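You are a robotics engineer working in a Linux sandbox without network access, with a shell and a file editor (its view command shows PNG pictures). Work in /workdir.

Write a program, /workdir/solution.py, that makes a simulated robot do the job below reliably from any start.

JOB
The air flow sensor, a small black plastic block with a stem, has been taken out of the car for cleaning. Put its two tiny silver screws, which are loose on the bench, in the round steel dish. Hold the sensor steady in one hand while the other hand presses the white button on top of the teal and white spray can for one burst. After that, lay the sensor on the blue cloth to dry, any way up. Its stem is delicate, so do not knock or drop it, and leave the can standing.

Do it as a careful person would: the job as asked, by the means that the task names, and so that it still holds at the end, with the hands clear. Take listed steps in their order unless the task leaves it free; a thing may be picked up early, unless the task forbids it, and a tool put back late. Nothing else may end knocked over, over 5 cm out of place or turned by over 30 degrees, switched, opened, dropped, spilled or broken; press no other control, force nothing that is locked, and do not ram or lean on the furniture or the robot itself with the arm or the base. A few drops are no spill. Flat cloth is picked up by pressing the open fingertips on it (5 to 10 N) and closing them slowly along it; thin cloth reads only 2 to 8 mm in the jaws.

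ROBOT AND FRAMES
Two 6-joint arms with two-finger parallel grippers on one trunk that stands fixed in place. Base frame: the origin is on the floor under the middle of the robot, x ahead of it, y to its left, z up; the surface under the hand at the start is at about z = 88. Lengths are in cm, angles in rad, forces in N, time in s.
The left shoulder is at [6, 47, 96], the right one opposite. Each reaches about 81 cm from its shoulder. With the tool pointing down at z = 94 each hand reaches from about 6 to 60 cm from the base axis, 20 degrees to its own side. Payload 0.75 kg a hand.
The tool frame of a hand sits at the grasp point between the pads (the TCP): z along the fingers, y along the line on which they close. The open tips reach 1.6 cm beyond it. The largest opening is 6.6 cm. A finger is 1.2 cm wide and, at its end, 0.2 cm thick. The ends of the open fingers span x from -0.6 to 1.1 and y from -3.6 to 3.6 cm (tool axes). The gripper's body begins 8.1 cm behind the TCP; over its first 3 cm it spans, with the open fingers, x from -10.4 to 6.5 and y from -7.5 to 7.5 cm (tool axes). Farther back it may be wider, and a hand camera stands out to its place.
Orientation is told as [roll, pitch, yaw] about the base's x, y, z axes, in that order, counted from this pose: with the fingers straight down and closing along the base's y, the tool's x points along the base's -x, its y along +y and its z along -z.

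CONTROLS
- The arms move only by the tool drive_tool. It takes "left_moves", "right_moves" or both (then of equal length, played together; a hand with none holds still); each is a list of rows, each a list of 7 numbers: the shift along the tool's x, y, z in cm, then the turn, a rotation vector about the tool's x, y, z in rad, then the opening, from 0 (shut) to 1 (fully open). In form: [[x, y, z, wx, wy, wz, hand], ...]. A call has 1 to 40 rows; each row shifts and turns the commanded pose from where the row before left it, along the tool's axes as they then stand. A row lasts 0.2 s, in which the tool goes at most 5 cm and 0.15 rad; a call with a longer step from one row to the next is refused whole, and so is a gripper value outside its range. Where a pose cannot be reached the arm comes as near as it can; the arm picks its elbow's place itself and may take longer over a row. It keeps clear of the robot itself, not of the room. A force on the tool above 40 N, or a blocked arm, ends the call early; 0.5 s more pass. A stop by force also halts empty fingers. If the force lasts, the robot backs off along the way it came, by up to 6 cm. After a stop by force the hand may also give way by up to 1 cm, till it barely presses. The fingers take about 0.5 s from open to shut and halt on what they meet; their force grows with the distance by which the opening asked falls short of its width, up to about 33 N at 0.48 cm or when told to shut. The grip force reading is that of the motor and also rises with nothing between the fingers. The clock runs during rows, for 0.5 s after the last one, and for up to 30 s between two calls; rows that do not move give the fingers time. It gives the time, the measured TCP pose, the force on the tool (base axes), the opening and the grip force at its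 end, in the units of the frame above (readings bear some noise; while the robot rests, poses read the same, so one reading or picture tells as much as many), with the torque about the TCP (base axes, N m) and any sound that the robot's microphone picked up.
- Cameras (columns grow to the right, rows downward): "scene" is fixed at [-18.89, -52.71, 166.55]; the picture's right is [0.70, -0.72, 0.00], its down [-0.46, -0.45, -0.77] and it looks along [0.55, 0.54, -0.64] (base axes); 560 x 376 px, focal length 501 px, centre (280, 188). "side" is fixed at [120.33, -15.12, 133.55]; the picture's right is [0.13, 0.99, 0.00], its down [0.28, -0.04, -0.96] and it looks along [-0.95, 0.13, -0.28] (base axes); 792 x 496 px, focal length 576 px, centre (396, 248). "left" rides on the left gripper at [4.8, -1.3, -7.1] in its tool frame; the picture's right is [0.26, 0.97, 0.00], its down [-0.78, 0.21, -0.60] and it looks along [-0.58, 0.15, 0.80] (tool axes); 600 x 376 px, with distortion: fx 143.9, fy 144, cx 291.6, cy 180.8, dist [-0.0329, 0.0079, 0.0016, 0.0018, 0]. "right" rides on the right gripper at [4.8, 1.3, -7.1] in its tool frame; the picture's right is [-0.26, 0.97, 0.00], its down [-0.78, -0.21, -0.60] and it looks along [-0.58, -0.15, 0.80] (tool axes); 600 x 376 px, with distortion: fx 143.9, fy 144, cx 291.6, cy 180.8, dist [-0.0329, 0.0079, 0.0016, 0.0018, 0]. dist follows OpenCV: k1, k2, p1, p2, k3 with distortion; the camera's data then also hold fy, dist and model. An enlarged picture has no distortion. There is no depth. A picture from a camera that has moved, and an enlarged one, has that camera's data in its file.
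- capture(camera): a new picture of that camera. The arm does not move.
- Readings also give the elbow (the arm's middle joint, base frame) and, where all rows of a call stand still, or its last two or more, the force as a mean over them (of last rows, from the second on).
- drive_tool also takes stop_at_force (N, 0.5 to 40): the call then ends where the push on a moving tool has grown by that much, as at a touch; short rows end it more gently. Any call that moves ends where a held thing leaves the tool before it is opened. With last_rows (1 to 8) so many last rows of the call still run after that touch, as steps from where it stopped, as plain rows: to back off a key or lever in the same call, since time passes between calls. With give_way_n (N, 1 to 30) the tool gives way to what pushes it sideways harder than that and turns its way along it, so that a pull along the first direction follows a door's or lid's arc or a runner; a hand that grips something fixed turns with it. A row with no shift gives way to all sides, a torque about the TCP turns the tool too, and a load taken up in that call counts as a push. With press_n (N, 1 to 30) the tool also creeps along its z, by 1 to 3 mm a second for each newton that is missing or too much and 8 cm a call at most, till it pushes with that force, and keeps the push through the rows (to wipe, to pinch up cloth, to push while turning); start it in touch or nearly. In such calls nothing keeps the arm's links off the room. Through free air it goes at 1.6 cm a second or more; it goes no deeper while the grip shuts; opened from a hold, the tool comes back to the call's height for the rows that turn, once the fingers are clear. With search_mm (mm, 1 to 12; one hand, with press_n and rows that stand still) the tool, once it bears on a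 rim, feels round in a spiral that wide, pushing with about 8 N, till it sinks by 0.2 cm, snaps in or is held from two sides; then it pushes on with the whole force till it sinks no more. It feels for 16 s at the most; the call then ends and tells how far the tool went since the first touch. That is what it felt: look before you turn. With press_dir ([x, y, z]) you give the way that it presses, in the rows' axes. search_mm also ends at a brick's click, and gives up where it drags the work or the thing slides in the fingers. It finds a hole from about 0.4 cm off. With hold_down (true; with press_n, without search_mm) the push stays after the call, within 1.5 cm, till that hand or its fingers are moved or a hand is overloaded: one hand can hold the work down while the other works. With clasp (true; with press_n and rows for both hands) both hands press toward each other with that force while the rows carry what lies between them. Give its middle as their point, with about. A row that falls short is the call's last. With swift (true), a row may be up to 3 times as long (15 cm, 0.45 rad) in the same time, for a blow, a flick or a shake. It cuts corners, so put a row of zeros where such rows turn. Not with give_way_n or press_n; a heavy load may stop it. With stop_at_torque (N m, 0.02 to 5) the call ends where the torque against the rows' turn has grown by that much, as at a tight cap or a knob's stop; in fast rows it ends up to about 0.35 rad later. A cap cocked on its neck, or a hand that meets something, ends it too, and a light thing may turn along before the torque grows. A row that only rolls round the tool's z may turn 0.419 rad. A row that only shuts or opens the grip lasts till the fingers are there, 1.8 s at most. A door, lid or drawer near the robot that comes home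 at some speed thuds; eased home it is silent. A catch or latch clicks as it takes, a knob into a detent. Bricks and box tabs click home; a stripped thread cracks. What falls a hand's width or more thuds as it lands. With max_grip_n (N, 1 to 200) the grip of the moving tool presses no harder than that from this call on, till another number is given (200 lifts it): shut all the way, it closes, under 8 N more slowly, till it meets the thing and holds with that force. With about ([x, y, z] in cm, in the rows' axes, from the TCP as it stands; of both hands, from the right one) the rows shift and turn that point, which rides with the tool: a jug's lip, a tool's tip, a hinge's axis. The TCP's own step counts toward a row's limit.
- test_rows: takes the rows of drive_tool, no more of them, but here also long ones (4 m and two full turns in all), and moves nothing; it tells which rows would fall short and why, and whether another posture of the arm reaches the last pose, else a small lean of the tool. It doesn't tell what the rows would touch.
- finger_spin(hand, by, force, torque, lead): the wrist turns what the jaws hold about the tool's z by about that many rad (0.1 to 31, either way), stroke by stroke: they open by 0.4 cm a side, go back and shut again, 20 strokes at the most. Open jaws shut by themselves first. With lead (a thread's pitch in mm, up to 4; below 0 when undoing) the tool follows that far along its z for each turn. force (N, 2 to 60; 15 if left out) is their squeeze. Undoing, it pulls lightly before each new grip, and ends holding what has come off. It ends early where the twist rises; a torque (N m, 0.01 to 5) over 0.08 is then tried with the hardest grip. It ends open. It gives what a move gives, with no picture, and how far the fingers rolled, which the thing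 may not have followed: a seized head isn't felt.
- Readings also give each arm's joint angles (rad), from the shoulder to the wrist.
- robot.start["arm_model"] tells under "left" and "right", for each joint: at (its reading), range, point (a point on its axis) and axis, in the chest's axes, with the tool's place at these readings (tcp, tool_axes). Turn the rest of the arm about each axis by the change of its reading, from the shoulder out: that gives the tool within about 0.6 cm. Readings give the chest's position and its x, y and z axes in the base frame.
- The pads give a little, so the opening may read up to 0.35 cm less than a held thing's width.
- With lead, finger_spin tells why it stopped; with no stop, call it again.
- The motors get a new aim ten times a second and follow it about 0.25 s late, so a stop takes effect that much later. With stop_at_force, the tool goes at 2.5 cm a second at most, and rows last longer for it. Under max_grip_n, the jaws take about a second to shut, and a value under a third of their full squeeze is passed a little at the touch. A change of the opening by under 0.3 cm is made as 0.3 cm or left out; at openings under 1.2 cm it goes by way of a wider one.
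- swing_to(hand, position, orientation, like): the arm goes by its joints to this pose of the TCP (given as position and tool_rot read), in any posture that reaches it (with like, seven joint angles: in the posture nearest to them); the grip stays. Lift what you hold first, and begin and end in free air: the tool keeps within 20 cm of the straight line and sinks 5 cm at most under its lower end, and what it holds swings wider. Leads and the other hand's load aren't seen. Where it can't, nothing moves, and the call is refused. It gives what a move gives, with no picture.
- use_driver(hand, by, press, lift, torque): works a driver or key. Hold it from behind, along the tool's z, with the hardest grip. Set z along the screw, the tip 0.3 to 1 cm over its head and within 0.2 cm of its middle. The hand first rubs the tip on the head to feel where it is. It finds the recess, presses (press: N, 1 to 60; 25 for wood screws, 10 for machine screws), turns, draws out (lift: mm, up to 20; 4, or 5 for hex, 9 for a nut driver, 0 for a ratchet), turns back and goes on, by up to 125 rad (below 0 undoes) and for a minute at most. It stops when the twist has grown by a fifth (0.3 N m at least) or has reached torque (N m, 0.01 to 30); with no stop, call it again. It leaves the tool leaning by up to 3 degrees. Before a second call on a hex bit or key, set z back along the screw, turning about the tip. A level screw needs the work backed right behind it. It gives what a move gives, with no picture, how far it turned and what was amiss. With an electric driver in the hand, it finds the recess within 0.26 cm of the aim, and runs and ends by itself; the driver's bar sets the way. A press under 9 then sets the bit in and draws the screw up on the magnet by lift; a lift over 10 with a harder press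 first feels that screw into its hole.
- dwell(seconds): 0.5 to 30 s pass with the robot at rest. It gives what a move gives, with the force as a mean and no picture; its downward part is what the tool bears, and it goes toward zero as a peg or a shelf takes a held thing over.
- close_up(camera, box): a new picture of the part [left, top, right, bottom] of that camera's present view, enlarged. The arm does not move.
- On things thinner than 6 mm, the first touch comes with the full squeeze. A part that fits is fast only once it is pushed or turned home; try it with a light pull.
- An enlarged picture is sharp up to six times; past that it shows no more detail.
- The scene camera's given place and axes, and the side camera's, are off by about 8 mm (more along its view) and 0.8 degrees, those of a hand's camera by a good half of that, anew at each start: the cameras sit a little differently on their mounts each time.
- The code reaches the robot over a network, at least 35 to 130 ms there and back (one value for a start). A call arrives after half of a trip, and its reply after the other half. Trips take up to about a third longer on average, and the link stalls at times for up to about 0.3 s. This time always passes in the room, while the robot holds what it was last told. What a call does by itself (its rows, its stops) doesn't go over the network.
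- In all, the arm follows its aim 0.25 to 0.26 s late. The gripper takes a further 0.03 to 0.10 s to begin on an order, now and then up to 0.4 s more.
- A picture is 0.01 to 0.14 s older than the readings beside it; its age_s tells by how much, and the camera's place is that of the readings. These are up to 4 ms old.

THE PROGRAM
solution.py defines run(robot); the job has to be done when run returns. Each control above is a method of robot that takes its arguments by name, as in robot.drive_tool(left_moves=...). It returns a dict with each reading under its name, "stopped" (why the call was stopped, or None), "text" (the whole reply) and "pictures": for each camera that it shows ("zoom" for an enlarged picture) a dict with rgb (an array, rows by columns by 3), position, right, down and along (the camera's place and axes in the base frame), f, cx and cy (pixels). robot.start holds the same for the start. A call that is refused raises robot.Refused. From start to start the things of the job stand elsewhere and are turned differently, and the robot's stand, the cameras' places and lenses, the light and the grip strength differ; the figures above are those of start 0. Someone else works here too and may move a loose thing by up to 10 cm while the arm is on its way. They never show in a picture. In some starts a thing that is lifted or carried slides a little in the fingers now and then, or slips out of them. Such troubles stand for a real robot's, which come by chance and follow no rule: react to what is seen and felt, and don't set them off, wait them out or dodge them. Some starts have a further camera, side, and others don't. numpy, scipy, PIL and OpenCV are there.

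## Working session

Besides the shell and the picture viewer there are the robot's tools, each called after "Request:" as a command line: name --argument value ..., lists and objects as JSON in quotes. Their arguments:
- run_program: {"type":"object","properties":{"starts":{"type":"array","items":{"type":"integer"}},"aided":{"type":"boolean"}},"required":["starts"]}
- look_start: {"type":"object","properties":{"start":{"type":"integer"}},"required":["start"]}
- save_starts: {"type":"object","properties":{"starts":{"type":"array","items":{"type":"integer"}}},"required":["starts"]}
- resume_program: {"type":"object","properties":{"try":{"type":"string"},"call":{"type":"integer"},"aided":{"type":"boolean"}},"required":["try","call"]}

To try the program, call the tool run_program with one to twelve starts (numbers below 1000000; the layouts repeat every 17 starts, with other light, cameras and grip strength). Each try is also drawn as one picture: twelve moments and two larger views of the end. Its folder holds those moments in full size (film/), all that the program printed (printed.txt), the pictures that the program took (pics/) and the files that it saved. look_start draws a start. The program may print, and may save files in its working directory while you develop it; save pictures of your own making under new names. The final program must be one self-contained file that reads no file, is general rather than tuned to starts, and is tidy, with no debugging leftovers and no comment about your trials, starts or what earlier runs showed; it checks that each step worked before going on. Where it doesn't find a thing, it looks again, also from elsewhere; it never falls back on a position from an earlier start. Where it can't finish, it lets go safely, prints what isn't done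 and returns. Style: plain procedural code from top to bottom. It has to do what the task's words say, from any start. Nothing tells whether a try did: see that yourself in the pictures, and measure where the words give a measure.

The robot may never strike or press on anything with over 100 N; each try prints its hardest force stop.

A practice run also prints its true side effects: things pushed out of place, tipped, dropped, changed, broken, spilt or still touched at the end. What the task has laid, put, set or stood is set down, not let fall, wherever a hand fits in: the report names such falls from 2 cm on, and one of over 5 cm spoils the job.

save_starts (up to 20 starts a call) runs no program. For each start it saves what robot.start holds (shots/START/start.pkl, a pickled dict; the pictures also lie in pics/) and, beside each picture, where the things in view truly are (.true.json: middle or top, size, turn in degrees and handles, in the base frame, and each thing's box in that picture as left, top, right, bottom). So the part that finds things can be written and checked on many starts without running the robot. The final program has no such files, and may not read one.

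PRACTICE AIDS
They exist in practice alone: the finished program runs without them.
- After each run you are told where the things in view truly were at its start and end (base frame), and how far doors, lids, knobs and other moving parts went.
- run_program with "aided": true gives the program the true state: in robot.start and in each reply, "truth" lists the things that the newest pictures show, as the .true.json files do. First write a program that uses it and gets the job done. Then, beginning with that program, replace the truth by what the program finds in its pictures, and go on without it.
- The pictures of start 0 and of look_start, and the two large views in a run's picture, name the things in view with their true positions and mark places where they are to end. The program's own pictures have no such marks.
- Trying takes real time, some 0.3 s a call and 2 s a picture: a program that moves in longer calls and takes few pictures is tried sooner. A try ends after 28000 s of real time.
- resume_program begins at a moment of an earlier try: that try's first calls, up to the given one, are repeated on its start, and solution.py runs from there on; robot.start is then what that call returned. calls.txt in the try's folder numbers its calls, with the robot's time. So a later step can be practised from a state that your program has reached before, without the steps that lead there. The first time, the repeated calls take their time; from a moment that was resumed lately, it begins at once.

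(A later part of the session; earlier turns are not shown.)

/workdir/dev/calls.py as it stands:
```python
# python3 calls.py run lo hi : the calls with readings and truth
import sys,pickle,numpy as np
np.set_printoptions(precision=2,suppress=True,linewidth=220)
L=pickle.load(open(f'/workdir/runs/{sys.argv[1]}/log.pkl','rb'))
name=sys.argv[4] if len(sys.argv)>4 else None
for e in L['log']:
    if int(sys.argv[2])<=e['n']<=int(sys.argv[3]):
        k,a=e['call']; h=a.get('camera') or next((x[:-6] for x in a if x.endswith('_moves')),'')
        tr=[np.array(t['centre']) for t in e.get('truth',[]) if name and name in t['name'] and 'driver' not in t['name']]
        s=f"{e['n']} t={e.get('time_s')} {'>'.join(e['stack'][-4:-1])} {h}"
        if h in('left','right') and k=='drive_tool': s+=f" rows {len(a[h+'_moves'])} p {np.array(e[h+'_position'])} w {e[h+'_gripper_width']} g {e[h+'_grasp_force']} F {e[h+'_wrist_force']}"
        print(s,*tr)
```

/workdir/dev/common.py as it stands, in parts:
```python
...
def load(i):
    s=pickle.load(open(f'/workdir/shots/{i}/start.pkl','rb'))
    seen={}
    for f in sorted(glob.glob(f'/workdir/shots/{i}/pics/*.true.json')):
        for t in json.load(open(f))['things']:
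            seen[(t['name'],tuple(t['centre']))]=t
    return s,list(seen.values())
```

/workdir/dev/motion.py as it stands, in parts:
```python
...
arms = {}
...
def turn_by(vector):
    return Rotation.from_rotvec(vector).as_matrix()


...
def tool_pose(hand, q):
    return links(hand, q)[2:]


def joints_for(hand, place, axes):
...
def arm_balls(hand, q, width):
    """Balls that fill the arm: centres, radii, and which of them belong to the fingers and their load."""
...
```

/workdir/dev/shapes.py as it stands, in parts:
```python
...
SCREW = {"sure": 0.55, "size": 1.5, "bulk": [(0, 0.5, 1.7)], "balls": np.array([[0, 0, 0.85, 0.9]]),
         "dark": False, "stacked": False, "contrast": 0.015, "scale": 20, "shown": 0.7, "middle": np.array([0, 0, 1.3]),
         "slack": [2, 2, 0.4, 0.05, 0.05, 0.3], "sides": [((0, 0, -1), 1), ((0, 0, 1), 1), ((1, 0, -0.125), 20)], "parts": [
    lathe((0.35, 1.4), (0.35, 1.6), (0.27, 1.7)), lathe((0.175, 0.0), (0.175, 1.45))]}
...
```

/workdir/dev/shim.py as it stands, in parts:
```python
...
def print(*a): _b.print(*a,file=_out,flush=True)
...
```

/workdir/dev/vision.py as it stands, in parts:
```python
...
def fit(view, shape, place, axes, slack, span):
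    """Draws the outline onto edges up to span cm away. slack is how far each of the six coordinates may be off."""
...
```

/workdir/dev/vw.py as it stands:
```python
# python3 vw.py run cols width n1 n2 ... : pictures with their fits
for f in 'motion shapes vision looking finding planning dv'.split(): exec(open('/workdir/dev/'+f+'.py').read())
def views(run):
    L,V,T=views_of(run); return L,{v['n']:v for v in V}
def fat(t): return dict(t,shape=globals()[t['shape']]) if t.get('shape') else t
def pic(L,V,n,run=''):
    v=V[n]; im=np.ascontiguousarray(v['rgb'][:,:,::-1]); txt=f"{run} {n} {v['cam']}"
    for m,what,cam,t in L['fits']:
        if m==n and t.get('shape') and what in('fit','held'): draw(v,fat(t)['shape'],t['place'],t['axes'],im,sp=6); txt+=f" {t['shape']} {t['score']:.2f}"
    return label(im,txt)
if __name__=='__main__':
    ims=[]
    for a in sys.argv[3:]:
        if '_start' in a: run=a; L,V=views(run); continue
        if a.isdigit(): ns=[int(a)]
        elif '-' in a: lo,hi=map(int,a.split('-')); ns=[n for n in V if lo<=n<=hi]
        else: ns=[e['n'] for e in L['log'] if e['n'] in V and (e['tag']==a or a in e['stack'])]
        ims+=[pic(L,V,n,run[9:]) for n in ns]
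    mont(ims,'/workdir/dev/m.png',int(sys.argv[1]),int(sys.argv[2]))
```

```bash
cd /workdir/dev; python3 rep.py 016 | cut -c1-700
```

```text
016_start3 m0.86 | m0.74 | g25 | in dish 1 | g76 | 
   !!85 the screw is not where it was seen. | g102 | 
   !!110 the screw is not where it was seen. | g122 | g132 | 
   !!141 the screw is not where it was seen. | g158 | in dish 2 | nozzle [-1.   -0.04  0.  ] | CLICK[247] | off [-13.3  -2.4   2.5] | b25/1.00 | b31/0.95 | touch [0.11 0.03 0.03] | b51/0.94 | The job is done. | END calls 278 time 488.0 cpu 217 | press [ 0.1   0.06 -1.14] 4.86 True
016_start5 m0.71 | m0.84 | g25 |   [50] t=68.8 [] stopped in row 4 (left hand): the force on the tool passed its limit at 40 N (the readings are from after the stop); the commanded pose is now the measured one persist>stow_screws>pick_screw>close_in>reach>follow>drive | 
   !!50 the left arm was stopped: stopped in row 4 (left hand): the force on the tool passed its limit at 40 N (the readings are from after the stop); the commanded pose is now the measured one. | g66 | 
   !!73 the screw is not where it was seen. | g88 | in dish 1 | g142 | in dish 2 | 
   !!208 no room to press the button. | 
   !!210 no room to press the button. | 
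   !!212 no room to press the button. | 
   !!214 no room to press the button. | 
   !!216 no room to press the button. | 
   !!218 no room to press the button. | b49/1.00 | b47/1.00 | touch [-0.06  0.03 -0.12] | b44/0.95 | Not done: spraying the sensor. | END calls 244 time 387.7 cpu 149 | 
016_start6 m0.74 | m0.84 | g29 | in dish 1 | g84 | g86 | in dish 2 | nozzle [-1.   -0.09  0.  ] | CLICK[162] | off [-10.6  -1.6   1.1] | b29/1.00 | b36/0.97 | touch [0.17 0.09 0.46] | b56/1.00 | The job is done. | END calls 191 time 322.6 cpu 110 | press [-0.06 -0.05 -1.41] 4.59 True
016_start7 m0.71 | m0.84 | g16 | in dish 1 | g56 | in dish 2 | 
   !!96 the sensor is not where it was seen. | 
   !!107 the sensor is not where it was seen. | 
   !!114 the sensor is not where it was seen. | 
   !!125 the sensor is not where it was seen. | 
   !!136 the sensor is not where it was seen. | 
   !!147 the sensor is not where it was seen. | Not done: spraying the sensor, laying the sensor on the cloth. | END calls 148 time 291.8 cpu 166 | 
016_start9 m0.8 | m0.7 | g29 | in dish 1 | g79 | g83 | in dish 2 | 
   !!124 the sensor is not where it was seen. | nozzle [-1.   -0.03  0.  ] | CLICK[169] | off [-11.9   1.5   0.2] | b37/0.00 | 
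   !!176 the cloth is not under the sensor. | 
   !!183 no room to lay the sensor down. | 
   !!185 no room to lay the sensor down. | 
   !!187 no room to lay the sensor down. | 
   !!189 no room to lay the sensor down. | 
   !!189 no room to lay the sensor down. | 
   !!189 no room to lay the sensor down. | 
   !!189 no room to lay the sensor down. | Not done: laying the sensor on the cloth, letting go safely. | END calls 190 time 312.7 cpu 119 | press [ 0.1   0.17 -1.2 ] 4.8 True
016_start10 m0.65 | m0.86 | m0.67 | m0.72 | g25 | 
   !!31 the screw is not where it was seen. | g42 | g46 | g48 | in dish 1 | g89 | g132 | g136 | g139 | g142 | g147 | g152 | g156 | g156 | g158 | g160 | g165 | g170 | g173 | g177 | 
   !!204 the screw is not where it was seen. | g216 | in dish 1 | g306 | g310 | g312 | g314 | g319 | 
   !!324 no room to take the screw. | g334 | g367 | 
   !!373 no room to take the screw. | g383 | g409 | 
   !!415 no room to take the screw. | g425 | g441 | g470 | g473 | g477 | g482 | g485 | g490 | g495 | g497 | g502 | g504 | g506 | g508 | g513 | g516 | g516 | 
   !!521 no room to take the screw. | g531 | g554 | g573 | g575 | g578 | g583 | g585 | g590 | 
   !!595 no room to take the screw. | g605 | g632 | g647 | g650 | g654 | g656 | g659 | g661 | g661 | 
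   !!666 no room to take the screw. | g712 | g716 | g720 | g722 | g725 | g728 | g730 | g733 | g735 | g738 | g738 | g740 | g745 | g748 | g751 | g754 | g759 | g761 | 
   !!766 no room to take the screw. | g814 | g816 | g818 | g823 | g828 | g830 | g832 | g837 | g840 | g842 | g847 | g849 | g854 | g856 | 
   !!861 no room to take the screw. | Both screws were set down in the dish, but not both could be seen there. | nozzle [-0.99 -0.17  0.  ] | CLICK[930] | off [-11.7  -3.2   0.6] | 
   !!937 no room to lay the sensor down. | 
   !!941 no room to lay the sensor down. | 
   !!943 no room to lay the sensor down. | 
   !!945 no room to lay the sensor down. | 
   !!947 no room to lay the sensor down. | touch [-0.11  0.21 -0.26] | Not done: laying the sensor on the cloth. | END calls 964 time 2040.7 cpu 1015 | press [-0.04 -0.24 -1.21] 3.79 True
```

```bash
cd /workdir/dev; grep -E 'SENSOR' ../runs/016_start7/dbg.txt | head -12;  grep -E 'SENSOR|cloth' ../runs/016_start9/dbg.txt; python3 vw.py 4 440 016_start7 88-96 107 114 016_start9 119-134 see_held_sensor on_cloth
```

```text
[88] fit scene SENSOR 0.59 at [ 35.58 -31.93  87.86] up [0.02 0.   1.  ] err [1.43 6.07]
[89] fit scene SENSOR 0.29 at [ 24.21 -49.39  88.91] up [0.85 0.51 0.14] err [-10.03 -14.48]
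[90] fit scene SENSOR 0.29 at [ 44.16 -46.83  88.87] up [0.29 0.94 0.15] err [ 12.14 -11.24]
[92] fit side SENSOR 0.37 at [ 42.54 -53.76  88.73] up [-0.94 -0.24  0.25] err [ 10.63 -18.09]
[93] fit side SENSOR 0.57 at [ 32.98 -38.28  87.95] up [-0.03  0.01  1.  ] err [-1.04 -0.18]
[94] fit side SENSOR 0.27 at [ 49.34 -49.22  88.81] up [-0.94 -0.24  0.25] err [ 17.44 -13.53]
[94] found sensor side SENSOR 0.59 at [ 35.58 -31.93  87.86] up [0.02 0.   1.  ] err [1.43 6.07]
[96] fit right SENSOR 0.14 at [ 35.12 -41.6   87.06] up [0.84 0.52 0.16] err [ 3.16 -1.41]
[99] fit scene SENSOR 0.60 at [ 35.56 -31.92  87.86] up [0.02 0.01 1.  ] err [1.43 6.07]
[100] fit scene SENSOR 0.29 at [ 24.23 -60.44  88.77] up [0.29 0.94 0.15] err [ -9.84 -19.56]
[101] fit scene SENSOR 0.29 at [ 44.15 -47.01  88.8 ] up [0.29 0.95 0.15] err [ 12.1  -11.44]
[103] fit side SENSOR 0.37 at [ 42.49 -53.81  88.7 ] up [-0.94 -0.24  0.25] err [ 10.58 -18.12]
[9] found cloth scene  0.93 at [ 53.7  -21.48  88.  ] up  err [ 0.7  -0.48]
[117] fit scene SENSOR 0.82 at [ 40.71 -45.34  87.89] up [-0.    0.03  1.  ] err [ 0.69 -0.25]
[118] fit scene SENSOR 0.28 at [ 36.49 -15.72  88.87] up [0.84 0.52 0.15] err [-1.86 26.9 ]
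[119] fit scene SENSOR 0.37 at [63.02 21.86 88.83] up [ 0.46 -0.81  0.35] err [23.27 69.99]
[119] found sensor scene SENSOR 0.82 at [ 40.71 -45.34  87.89] up [-0.    0.03  1.  ] err [ 0.69 -0.25]
[121] fit right SENSOR 0.74 at [ 39.64 -43.84  87.17] up [ 0.03 -0.01  1.  ] err [-0.42  1.09]
[124] fit right SENSOR 0.15 at [ 39.   -47.93  94.07] up [ 0.  0. -1.] err [-0.58  1.3 ]
[127] fit scene SENSOR 0.78 at [ 40.44 -49.85  94.05] up [ 0.02 -0.01 -1.  ] err [ 0.65 -0.21]
[128] fit scene SENSOR 0.28 at [ 36.47 -15.7   88.86] up [0.84 0.52 0.15] err [-1.56 31.24]
[129] fit scene SENSOR 0.37 at [63.02 21.86 88.82] up [ 0.46 -0.81  0.35] err [23.58 74.29]
[129] found sensor scene SENSOR 0.78 at [ 40.44 -49.85  94.05] up [ 0.02 -0.01 -1.  ] err [ 0.65 -0.21]
[131] fit right SENSOR 0.73 at [ 39.34 -48.83  93.36] up [-0.02  0.02 -1.  ] err [-0.39  0.97]
[134] fit right SENSOR 0.70 at [ 39.43 -49.13  94.05] up [-0.03  0.06 -1.  ] err [-0.34  0.77]
[136] fit right SENSOR 0.69 at [ 39.53 -49.4   94.14] up [-0.04  0.05 -1.  ] err [-0.2  0.5]
[141] fit right SENSOR 0.73 at [ 39.87 -49.77  94.1 ] up [-0.01  0.08 -1.  ] err [0.   0.16]
[144] fit right SENSOR 0.72 at [ 40.02 -49.72  94.18] up [ 0.01  0.09 -1.  ] err [0.09 0.2 ]
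[148] held right SENSOR 0.83 at [ 40.29 -49.89 104.39] up [-0.01  0.08 -1.  ] err [0.14 0.24]
[155] held right SENSOR 0.83 at [ 40.36 -49.88 104.47] up [-0.01  0.08 -1.  ] err [0.12 0.26]
[175] found cloth scene  0.93 at [ 53.7  -21.48  88.  ] up  err [ 0.7  -0.48]
[176] held right SENSOR 0.73 at [ 24.5  -18.73 108.51] up [ 0.4  -0.45 -0.8 ] err [ 0.34 -0.73]
Setback: the cloth is not under the sensor.
[182] found cloth scene  0.76 at [ 53.67 -21.48  88.  ] up  err [ 0.67 -0.48]
[183] held right SENSOR 0.78 at [ 51.28 -22.56 101.96] up [-0.01 -0.01 -1.  ] err [-0.11 -0.53]
[184] found cloth scene  0.75 at [ 53.67 -21.49  88.  ] up  err [ 0.67 -0.49]
[185] held right SENSOR 0.78 at [ 51.28 -22.56 101.96] up [-0.01 -0.02 -1.  ] err [-0.12 -0.54]
[186] found cloth scene  0.76 at [ 53.67 -21.48  88.  ] up  err [ 0.67 -0.48]
[187] held right SENSOR 0.78 at [ 51.3  -22.5  101.98] up [-0.02 -0.02 -1.  ] err [-0.11 -0.51]
[188] found cloth scene  0.76 at [ 53.7  -21.49  88.  ] up  err [ 0.7  -0.49]
[189] held right SENSOR 0.78 at [ 51.32 -22.45 102.  ] up [-0.03 -0.02 -1.  ] err [-0.1  -0.48]
Not done: laying the sensor on the cloth, letting go safely.
```

View /workdir/dev/m.png

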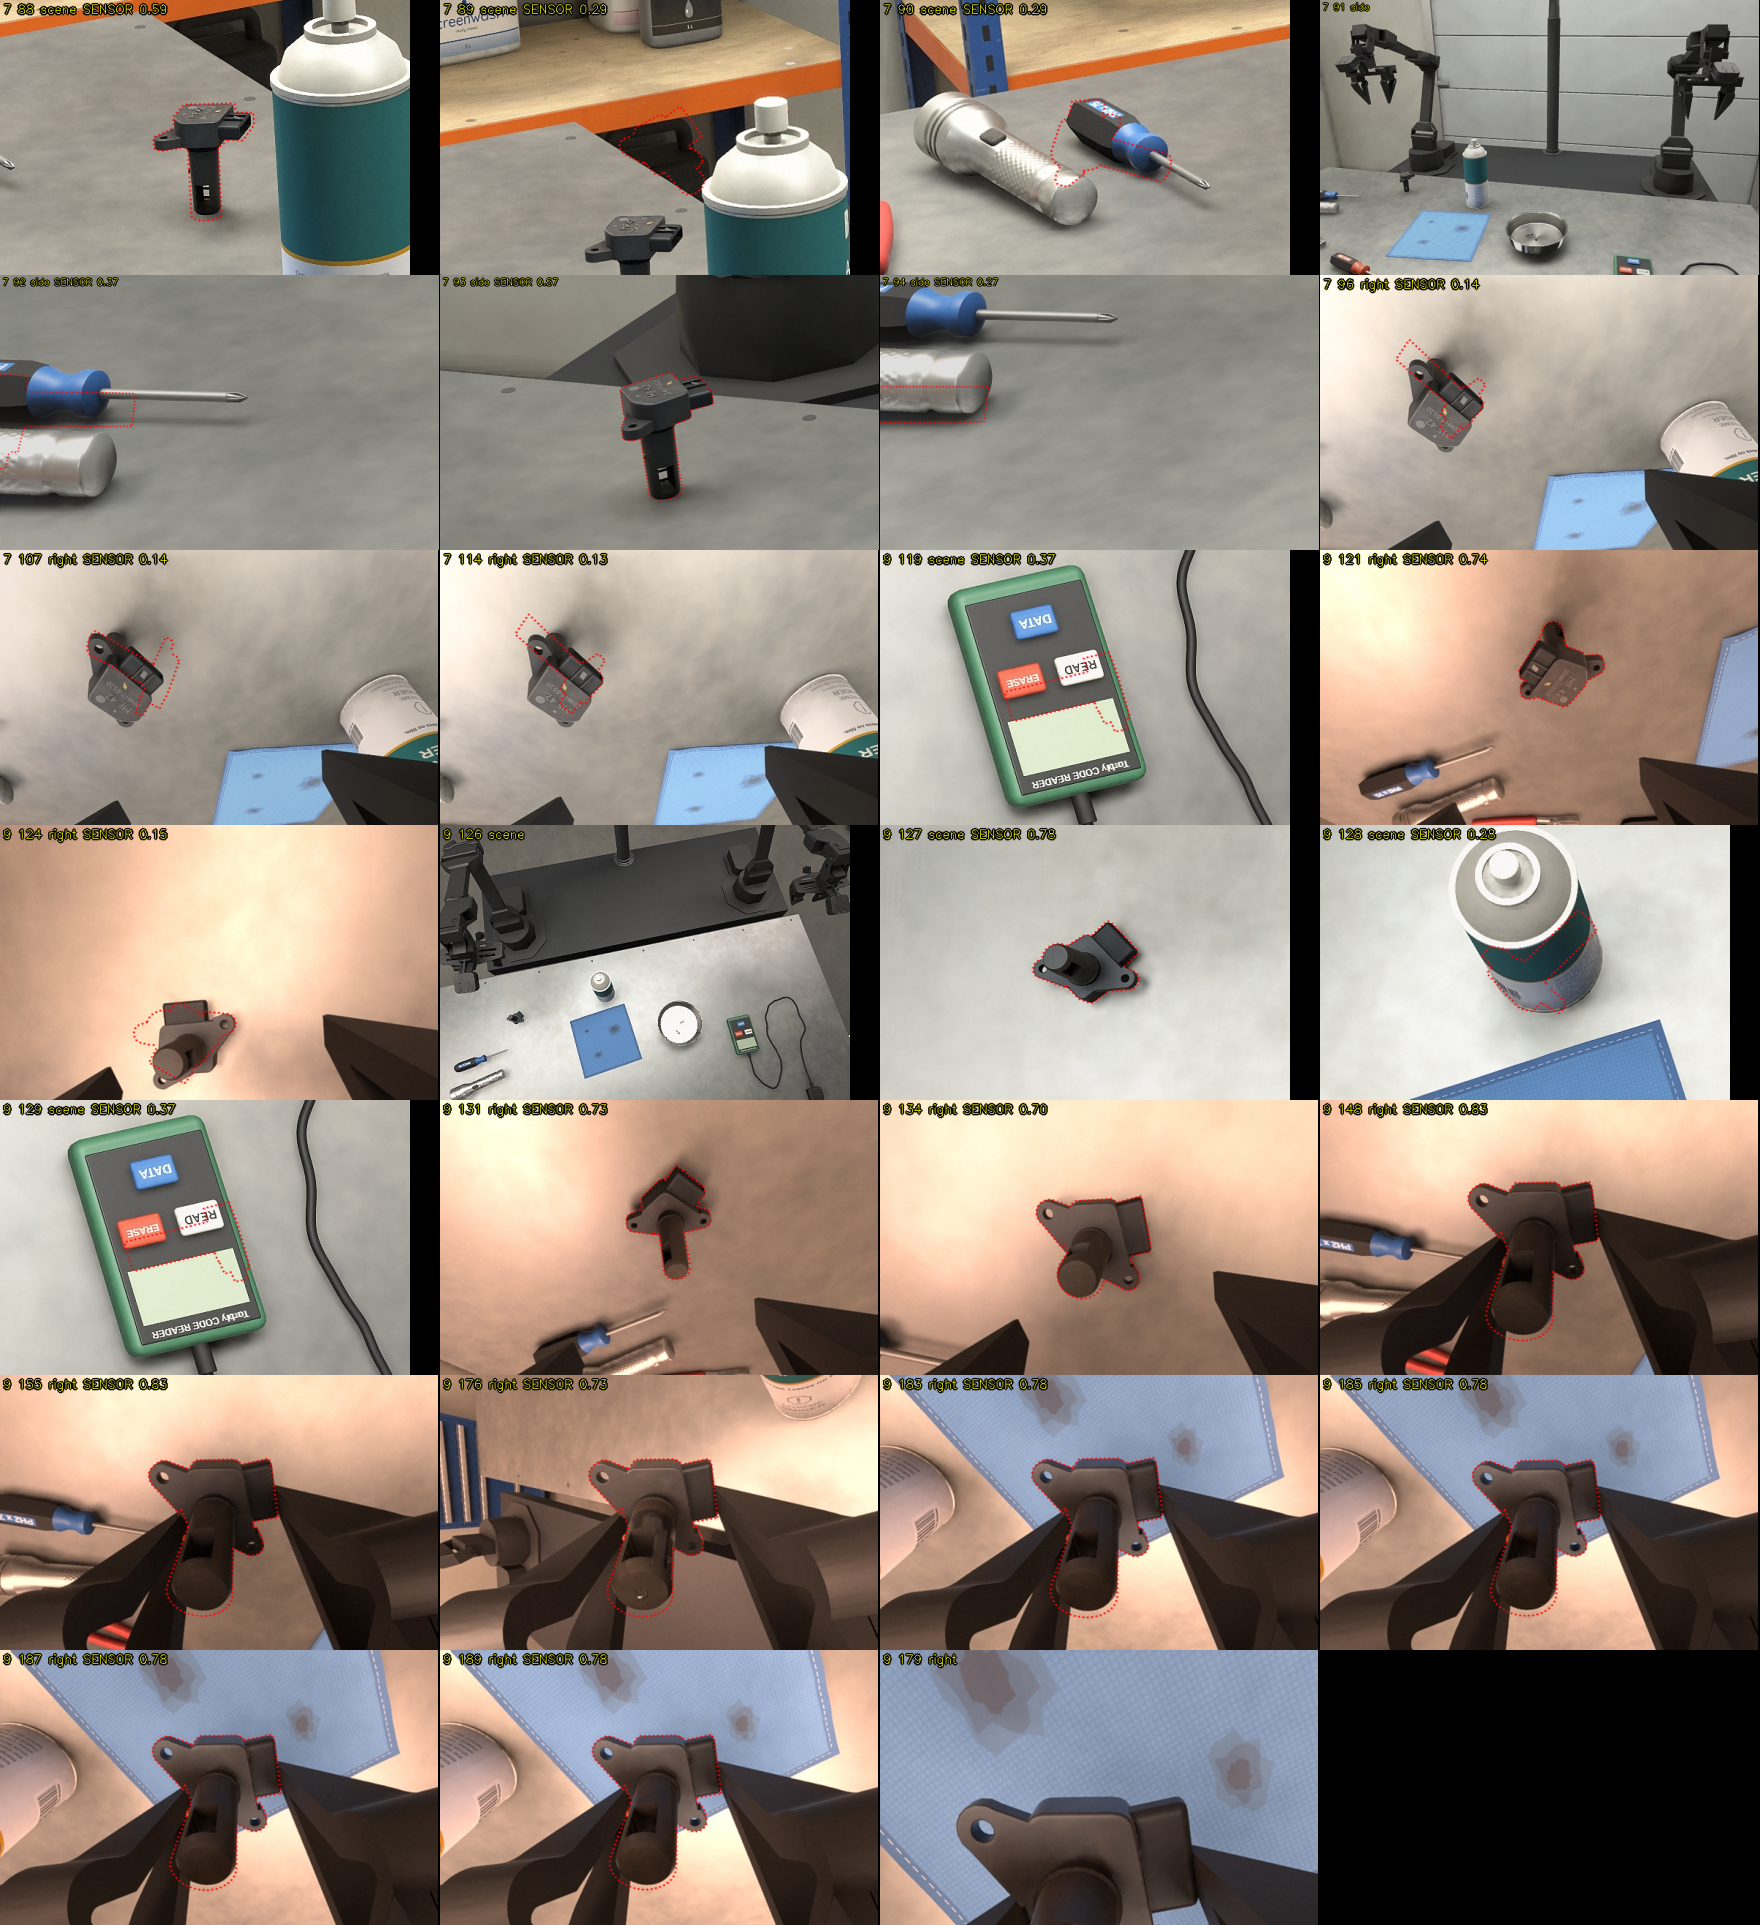

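```bash
cd /workdir/dev; python3 calls.py 016_start9 119 125 "air flow"; python3 calls.py 016_start5 38 52 screw; grep -v '^press' ../runs/016_start5/dbg.txt | sed -n 14,26p; cat ../runs/016_start9/printed.txt | head
```

```text
119 t=None find>look_closely>look scene [ 39.9 -45.2  91. ]
120 t=197.8 look_from_above>travel>follow right rows 8 p [ 34.35 -45.62 106.2 ] w 6.6 g 0.1 F [0.7, 1.5, 1.8] [ 39.9 -45.2  91. ]
121 t=None track>look_closely>look right [ 39.9 -45.2  91. ]
122 t=202.3 pick_sensor>travel>follow right rows 14 p [ 42.52 -47.96  99.85] w 6.6 g 0.0 F [1.8, -1.1, -0.3] [ 39.  -49.1  91.4]
123 t=203.4 spray>pick_sensor>set_fingers right rows 3 p [ 42.51 -47.95  99.86] w 6.6 g 0.0 F [2.6, -1.1, 0.4] [ 39.6 -49.5  91. ]
124 t=None track>look_closely>look right [ 39.6 -49.5  91. ]
125 t=207.1 park>travel>follow right rows 12 p [ 29.58 -46.81 116.01] w 6.6 g 0.0 F [-6.9, -1.6, -10.7] [ 39.6 -49.5  91. ]
38 t=None track>look_closely>look left [31.1 -3.5 88.9] [ 39.9 -11.4  88.9]
39 t=55.6 close_in>reach>follow left rows 4 p [30.72 -5.41 89.83] w 3.0 g 0.1 F [-5.2, 12.6, -2.7] [31.1 -3.5 88.9] [ 39.9 -11.4  88.9]
40 t=57.0 close_in>reach>follow left rows 4 p [30.68 -5.36 89.81] w 3.0 g 0.8 F [4.0, -9.2, 5.0] [31.1 -3.5 88.9] [ 39.9 -11.4  88.9]
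41 t=58.3 close_in>reach>follow left rows 4 p [30.67 -5.33 89.82] w 3.0 g 0.0 F [0.6, -1.9, 2.2] [31.1 -3.5 88.9] [ 39.9 -11.4  88.9]
42 t=59.7 close_in>reach>follow left rows 4 p [30.65 -5.23 89.8 ] w 3.0 g 0.1 F [3.9, -8.8, 4.7] [31.1 -3.5 88.9] [ 39.9 -11.4  88.9]
43 t=None track>look_closely>look left [31.1 -3.5 88.9] [ 39.9 -11.4  88.9]
44 t=61.6 close_in>reach>follow left rows 4 p [30.66 -5.22 89.8 ] w 2.98 g 0.0 F [5.3, -14.6, 11.8] [31.1 -3.5 88.9] [ 39.9 -11.4  88.9]
45 t=63.2 close_in>reach>follow left rows 4 p [30.66 -5.22 89.8 ] w 2.98 g 0.0 F [1.7, -5.5, 9.0] [31.1 -3.5 88.9] [ 39.9 -11.4  88.9]
46 t=64.6 close_in>reach>follow left rows 4 p [30.67 -5.24 89.79] w 2.98 g 0.0 F [-6.5, 8.8, 10.0] [31.1 -3.5 88.9] [ 39.9 -11.4  88.9]
47 t=65.9 close_in>reach>follow left rows 4 p [30.68 -5.23 89.78] w 2.98 g 0.1 F [-6.7, 11.0, 11.9] [31.1 -3.5 88.9] [ 39.9 -11.4  88.9]
48 t=None track>look_closely>look left [31.1 -3.5 88.9] [ 39.9 -11.4  88.9]
49 t=67.6 close_in>reach>follow left rows 4 p [30.69 -5.24 89.78] w 2.95 g 0.1 F [-7.8, 12.8, 14.3] [31.1 -3.5 88.9] [ 39.9 -11.4  88.9]
50 t=68.8 close_in>reach>follow left rows 4 p [30.67 -5.26 89.8 ] w 3.0 g 0.0 F [0.9, -3.8, 3.3] [31.1 -3.5 88.9] [ 39.9 -11.4  88.9]
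51 t=71.2 works>shift>follow left rows 9 p [29.83 -3.82 97.06] w 3.0 g 0.1 F [2.9, -8.3, 0.2] [31.1 -3.5 88.9] [ 39.9 -11.4  88.9]
52 t=72.6 back_off>works>set_fingers left rows 3 p [29.8  -3.82 97.07] w 6.6 g 0.1 F [1.3, -3.5, -1.1] [31.1 -3.5 88.9] [ 39.9 -11.4  88.9]
[32] fit left SCREW 0.69 at [30.73 -4.96 87.9 ] up [0.01 0.01 1.  ] err [-0.38 -1.47]
[34] fit left SCREW 0.68 at [30.63 -4.91 87.74] up [0.01 0.   1.  ] err [-0.47 -1.41]
[36] fit left SCREW 0.77 at [30.58 -4.96 87.42] up [0.01 0.   1.  ] err [-0.53 -1.46]
[38] fit left SCREW 0.82 at [30.73 -5.23 87.19] up [0.01 0.01 1.  ] err [-0.38 -1.74]
[43] fit left SCREW 0.84 at [30.79 -5.31 87.09] up [0.01 0.01 1.  ] err [-0.32 -1.82]
[48] fit left SCREW 0.86 at [30.87 -5.36 87.04] up [0.01 0.   1.  ] err [-0.24 -1.87]
  [50] t=68.8 [] stopped in row 4 (left hand): the force on the tool passed its limit at 40 N (the readings are from after the stop); the commanded pose is now the measured one persist>stow_screws>pick_screw>close_in>reach>follow>drive
Setback: the left arm was stopped: stopped in row 4 (left hand): the force on the tool passed its limit at 40 N (the readings are from after the stop); the commanded pose is now the measured one.
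[66] guess  SCREW 0.63 at [30.97 -2.34 87.99] up [0. 0. 1.] err [-0.13  1.16]
[69] fit left SCREW 0.85 at [30.73 -5.27 88.18] up [-0.99  0.    0.12] err [ 0.11 -2.47]
[70] fit left SCREW 0.50 at [23.14 -5.85 89.72] up [-0.01 -0.   -1.  ] err [-7.95 -2.35]
[73] fit left SCREW 0.49 at [30.9  -5.32 87.84] up [ 0.   -0.01  1.  ] err [-0.2  -1.81]
Setback: the screw is not where it was seen.
```

View /workdir/runs/016_start9/film.png

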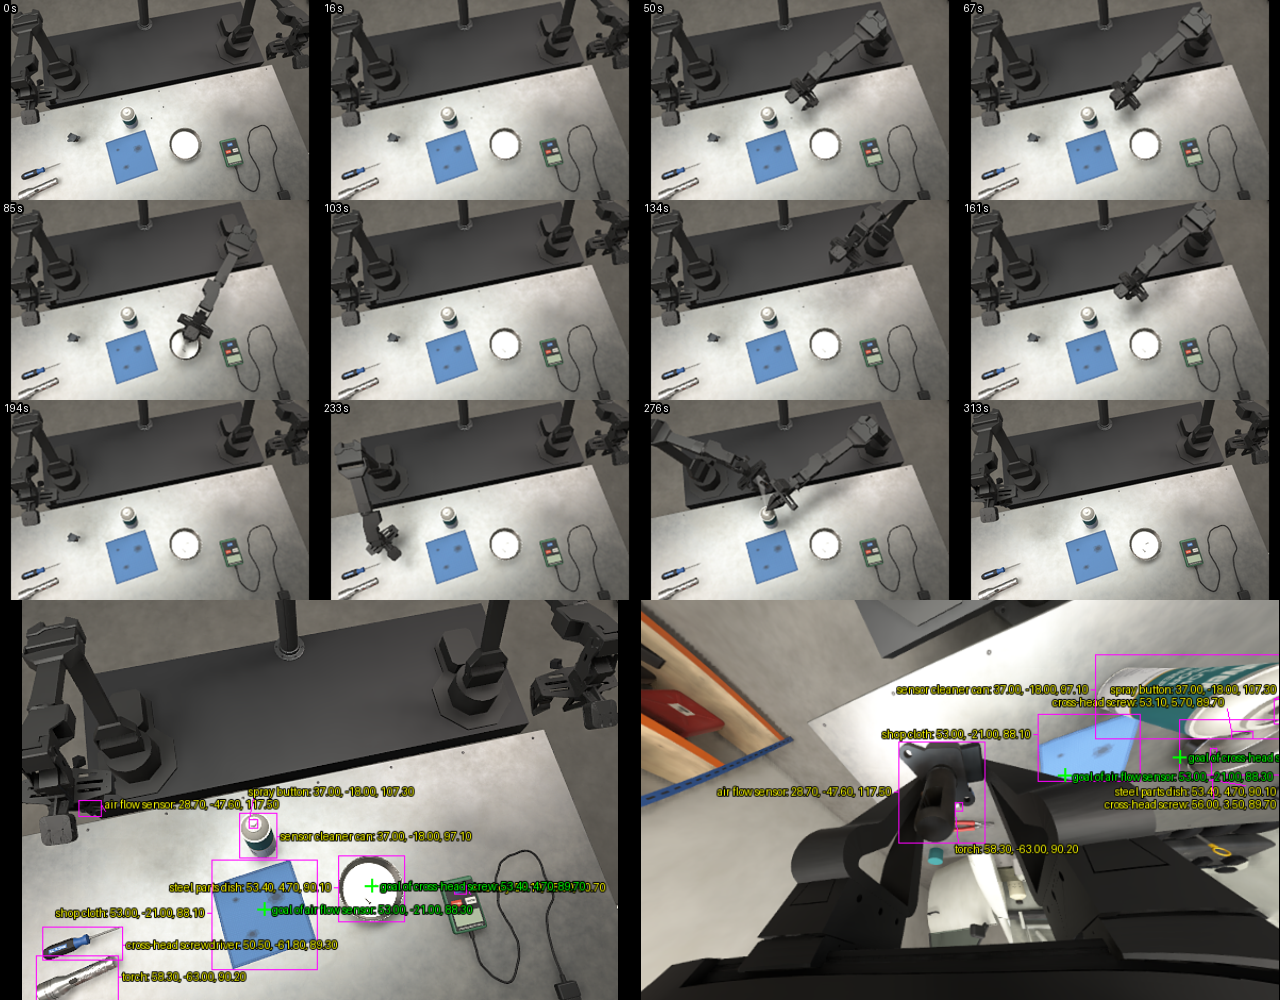

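```bash
cd /workdir/dev; cat > t29.py <<'E'
exec(open('/workdir/dev/vw.py').read().split("if __name__")[0])
L,V=views('016_start9')
e0,e1=L['log'][120],L['log'][121]
arms.update(e0['arms']); q=arms['right']['aim']; p,R=tool_pose('right',q)
s=np.array([39.9,-45.2,88])
for r in e1['call'][1]['right_moves']:
    p=p+R@r[:3]; R=R@turn_by(r[3:6]); q=joints_for('right',p,R)
    pts,rad,_=arm_balls('right',q,6.6)
    d=np.hypot(np.maximum(0,np.hypot(*(pts-s)[:,:2].T)-3),np.maximum(0,pts[:,2]-94.1))-rad
    print(p,R[:,2],q,d.min().round(1),d.argmin())
print(e1['text'][:900])
for e in L['log'][118:125]: print(e['n'],[ (t['centre'],t.get('turn_deg',t.get('turn'))) for t in e['truth'] if 'air' in t['name']])
E
python3 t29.py
```

```text
[ 34.74 -45.69 105.78] [ 0.43  0.02 -0.9 ] [ 0.04 -0.52  2.13  0.    1.08  0.01] 10.2 0
[ 35.49 -45.77 105.44] [ 0.36  0.03 -0.93] [ 0.02 -0.45  2.07  0.03  1.15  0.06] 9.7 30
[ 36.24 -45.87 105.05] [ 0.29  0.05 -0.96] [ 0.01 -0.38  2.01  0.05  1.21  0.12] 9.1 30
[ 36.99 -45.97 104.62] [ 0.22  0.07 -0.97] [-0.01 -0.3   1.95  0.08  1.27  0.17] 8.6 30
[ 37.74 -46.09 104.16] [ 0.15  0.1  -0.98] [-0.03 -0.23  1.89  0.1   1.33  0.23] 8.0 30
[ 38.48 -46.23 103.66] [ 0.08  0.12 -0.99] [-0.05 -0.16  1.83  0.13  1.4   0.29] 7.5 31
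[ 39.21 -46.4  103.12] [ 0.01  0.15 -0.99] [-0.07 -0.09  1.78  0.15  1.46  0.34] 6.9 31
[ 39.93 -46.61 102.55] [-0.06  0.18 -0.98] [-0.09 -0.01  1.72  0.18  1.52  0.4 ] 6.4 31
[ 40.63 -46.85 101.94] [-0.13  0.22 -0.97] [-0.11  0.06  1.66  0.2   1.58  0.45] 5.8 31
[ 41.31 -47.13 101.3 ] [-0.19  0.25 -0.95] [-0.13  0.13  1.6   0.23  1.64  0.51] 5.3 31
[ 41.96 -47.47 100.62] [-0.25  0.29 -0.92] [-0.15  0.21  1.54  0.25  1.71  0.56] 4.8 31
[ 42.57 -47.85  99.91] [-0.31  0.33 -0.89] [-0.17  0.28  1.48  0.28  1.77  0.62] 4.4 31
[ 42.57 -47.85  99.91] [-0.31  0.33 -0.89] [-0.17  0.28  1.48  0.28  1.77  0.62] 4.4 31
[ 42.36 -47.79 100.34] [-0.3   0.32 -0.9 ] [-0.17  0.26  1.49  0.28  1.76  0.61] 4.7 31
time_s: 202.3
left_position: [29.24, 46.83, 116.24]
left_tool_rot: [-0.002, -0.025, 0.0]
left_wrist_force: [-2.3, -1.1, -3.1]
left_ft_torque: [0.05, -0.15, 0.0]
left_gripper_width: 6.56
left_grasp_force: 0.1
left_joint angles: [0.005, -0.375, 0.0, 1.602, 0.002, 1.892, 0.005]
left_elbow: [0.5, 47.0, 126.11]
right_position: [42.52, -47.96, 99.85]
right_tool_rot: [0.009, 0.468, -0.782]
right_wrist_force: [1.8, -1.1, -0.3]
right_ft_torque: [0.08, 0.0, 0.0]
right_gripper_width: 6.6
right_grasp_force: 0.0
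right_joint angles: [-0.171, 0.278, 0.0, 1.48, 0.274, 1.766, 0.613]
right_elbow: [19.68, -49.41, 123.2]
right joints allow a turn about the tool's z of: [2.443, -3.665]
chest position: [-0.01, -0.0, 95.99]
chest axes: [[1.0, 0.0, 0.0], [0.0, 1.0, 0.0], [0.0, 0.0, 1.0]]
119 [([39.9, -45.2, 91.0], None)]
120 [([39.9, -45.2, 91.0], None)]
121 [([39.9, -45.2, 91.0], None)]
122 [([39.0, -49.1, 91.4], None)]
123 [([39.6, -49.5, 91.0], None)]
124 [([39.6, -49.5, 91.0], None)]
125 [([39.6, -49.5, 91.0], None)]
```

```bash
cd /workdir/dev; python3 vw.py 3 600 016_start5 1 2 32-49 73; python3 - <<'E'
import pickle,numpy as np
np.set_printoptions(precision=2,suppress=True)
L=pickle.load(open('/workdir/runs/016_start5/log.pkl','rb'))
for n in (32,36,38,43,48):
    a=L['log'][n-1]['arms']['left']; print(n,a['place'],a['axes'][:,2],a['q'],a['mount'],a['sag'])
L=pickle.load(open('/workdir/runs/015_start5/log.pkl','rb'))
print(L['log'][30]['arms']['left']['mount'])
E
```

```text
32 [30.29 -4.15 96.13] [ 0.14 -0.32 -0.94] [ 1.13  0.52  1.2   0.01  1.07 -0.01] [ 0.17 -0.28  0.1 ] [-0.   -0.01 -0.01  0.01  0.    0.01]
36 [30.7  -4.76 90.13] [ 0.15 -0.31 -0.94] [ 1.13  0.59  1.27 -0.    0.93 -0.  ] [ 0.17 -0.28  0.1 ] [ 0.   -0.02 -0.    0.01 -0.01  0.  ]
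38 [30.61 -4.8  89.85] [ 0.14 -0.31 -0.94] [1.13 0.6  1.27 0.   0.93 0.  ] [ 0.17 -0.28  0.1 ] [ 0.01 -0.02 -0.    0.01 -0.01  0.  ]
43 [30.65 -5.23 89.8 ] [ 0.15 -0.31 -0.94] [ 1.13  0.61  1.25 -0.    0.93  0.01] [ 0.17 -0.28  0.1 ] [-0.   -0.01  0.02  0.01 -0.    0.  ]
48 [30.68 -5.23 89.78] [ 0.15 -0.31 -0.94] [1.13 0.61 1.25 0.   0.93 0.01] [ 0.17 -0.28  0.1 ] [-0.    0.02  0.    0.01 -0.01 -0.  ]
[ 0.17 -0.28  0.1 ]
```

View /workdir/dev/m.png

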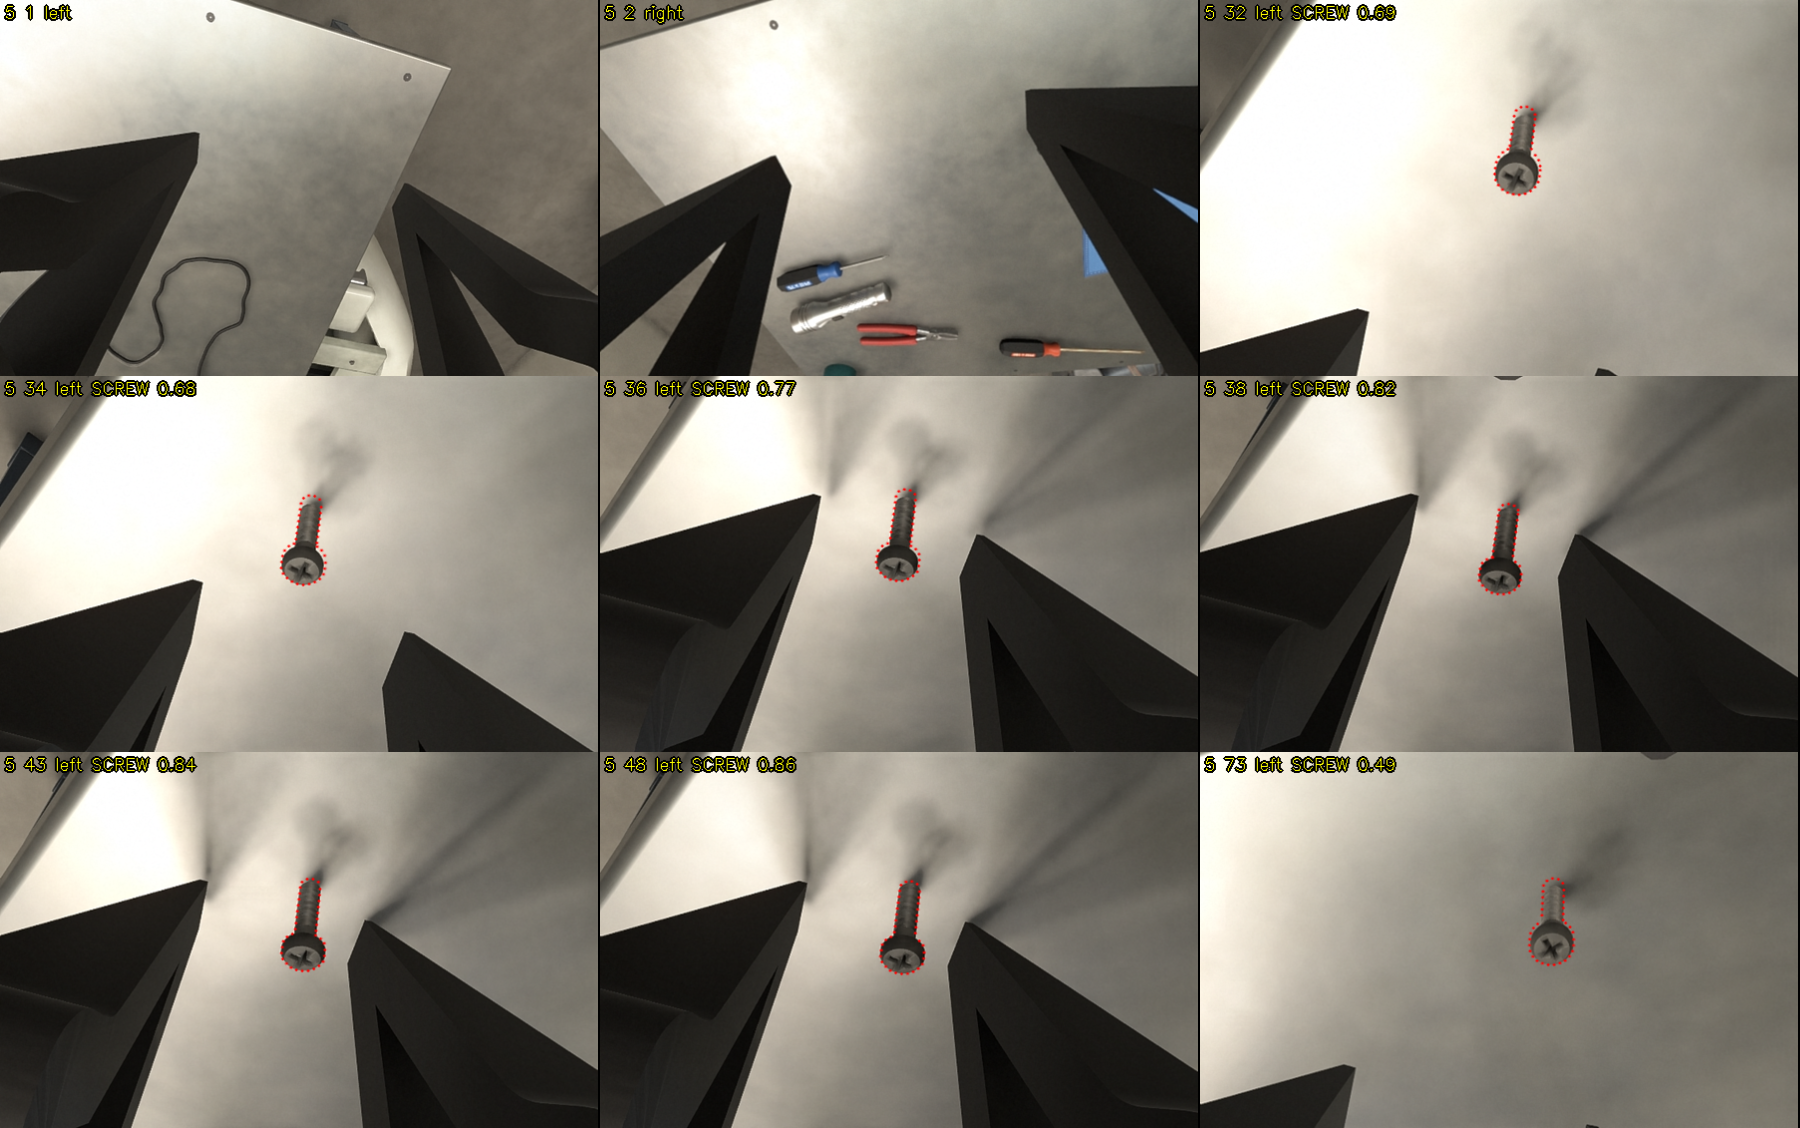

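```bash
cd /workdir/dev; cat > t30.py <<'E'
exec(open('/workdir/dev/vw.py').read().split("if __name__")[0])
for run in sorted(os.path.basename(p) for p in glob.glob('/workdir/runs/01[56]_*')):
    L,V=views(run); seq=[]
    dz=[round(t['place'][2],2) for m,w,c,t in L['fits'] if w=='fit' and c=='left' and t['shape']=='DISH'][:3]
    for e in L['log']:
        if 'pick_screw' in e['stack'] and e['n'] in V and 'track' in e['stack']:
            t=[t for m,w,c,t in L['fits'] if m==e['n']][0]; v=V[e['n']]
            if abs(t['axes'][2,2])>0.7 and t['score']>0.55:
                S={**SCREW,'slack':[3,3,3,.05,.05,.3]}; p,a=t['place'],t['axes']
                for _ in range(3): s,p,a=fit(v,SCREW,p,a,S['slack'],0.15)
                seq.append(f"{t['place'][2]:.2f}/{p[2]:.2f}@{np.linalg.norm(p-v['place']):.0f}")
        if 'take' in e['stack'] and 'pick_screw' in e['stack'] and seq: print(run,*seq,'w',e['left_gripper_width'],'dish',*dz); seq=[]
E
python3 t30.py
```

```text
015_start0 87.86/87.64@17 87.86/87.78@13 87.89/87.88@10 w 0.32 dish 87.9 88.06 88.04
015_start0 87.96/87.93@17 88.02/88.03@13 88.03/87.97@10 w 0.59 dish 87.9 88.06 88.04
015_start1 88.01/88.08@17 88.03/88.04@14 88.05/88.05@11 88.07/88.06@11 w 0.56 dish 88.11 88.03 88.0
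015_start1 88.02/88.09@17 88.07/88.12@14 88.10/88.10@11 88.13/88.11@11 88.15/88.14@11 w 0.53 dish 88.11 88.03 88.0
015_start2 88.15/88.33@17 88.24/88.33@14 88.30/88.33@10 w 0.6 dish 88.68 88.61 88.61
015_start2 88.35/88.79@16 88.59/88.74@13 88.56/88.57@10 w 0.55 dish 88.68 88.61 88.61
015_start3 88.23/88.60@16 88.43/88.58@13 88.57/88.61@10 88.61/88.64@10 w 0.53 dish 88.59 88.49 88.46
015_start4 88.05/88.00@17 88.06/87.99@13 88.05/88.00@10 w 0.59 dish 87.4 87.5 87.63
015_start4 88.12/88.15@17 88.17/88.14@13 88.18/88.17@10 w 0.59 dish 87.4 87.5 87.63
015_start5 88.00/87.97@16 87.87/87.83@13 87.76/87.76@10 w 0.23 dish 88.2 87.97 87.93
016_start10 88.03/87.98@18 88.04/88.01@15 88.05/88.01@12 w 0.52 dish 88.02 87.91 88.02
016_start10 88.04/88.08@18 88.04/88.02@15 88.04/88.03@12 88.04/88.01@12 88.06/88.16@18 88.06/88.06@15 88.13/88.14@11 w 0.52 dish 88.02 87.91 88.02
016_start3 88.20/88.63@16 88.43/88.57@13 88.54/88.58@10 88.61/88.65@10 w 0.53 dish 88.65 88.51 88.46
016_start3 88.21/88.27@16 88.40/88.43@13 88.52/88.52@9 w 0.55 dish 88.65 88.51 88.46
016_start5 87.90/87.04@16 87.74/87.07@14 87.42/86.99@11 87.19/87.01@11 87.09/87.01@11 87.04/87.02@11 87.89/87.49@17 87.66/87.54@14 87.49/87.46@10 87.48/87.47@10 w 0.2 dish 87.92 87.99 87.96
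016_start5 87.86/86.99@16 87.70/87.04@15 87.37/87.03@11 w 0.33 dish 87.92 87.99 87.96
016_start6 87.95/87.93@18 87.95/87.99@14 87.98/87.95@11 87.99/87.98@10 w 0.59 dish 87.84 87.88 87.92
016_start6 87.80/87.55@17 87.74/87.70@14 87.72/87.71@10 w 0.54 dish 87.84 87.88 87.92
016_start7 88.14/88.29@17 88.26/88.37@13 88.29/88.29@10 w 0.59 dish 87.96 88.35 88.31
016_start7 88.08/88.28@17 88.21/88.28@13 88.28/88.29@10 w 0.54 dish 87.96 88.35 88.31
016_start9 87.90/87.80@17 87.90/87.87@14 87.89/87.89@11 w 0.61 dish 87.56 87.84 87.91
016_start9 88.01/88.01@18 88.07/88.07@14 88.09/88.07@11 w 0.54 dish 87.56 87.84 87.91
```

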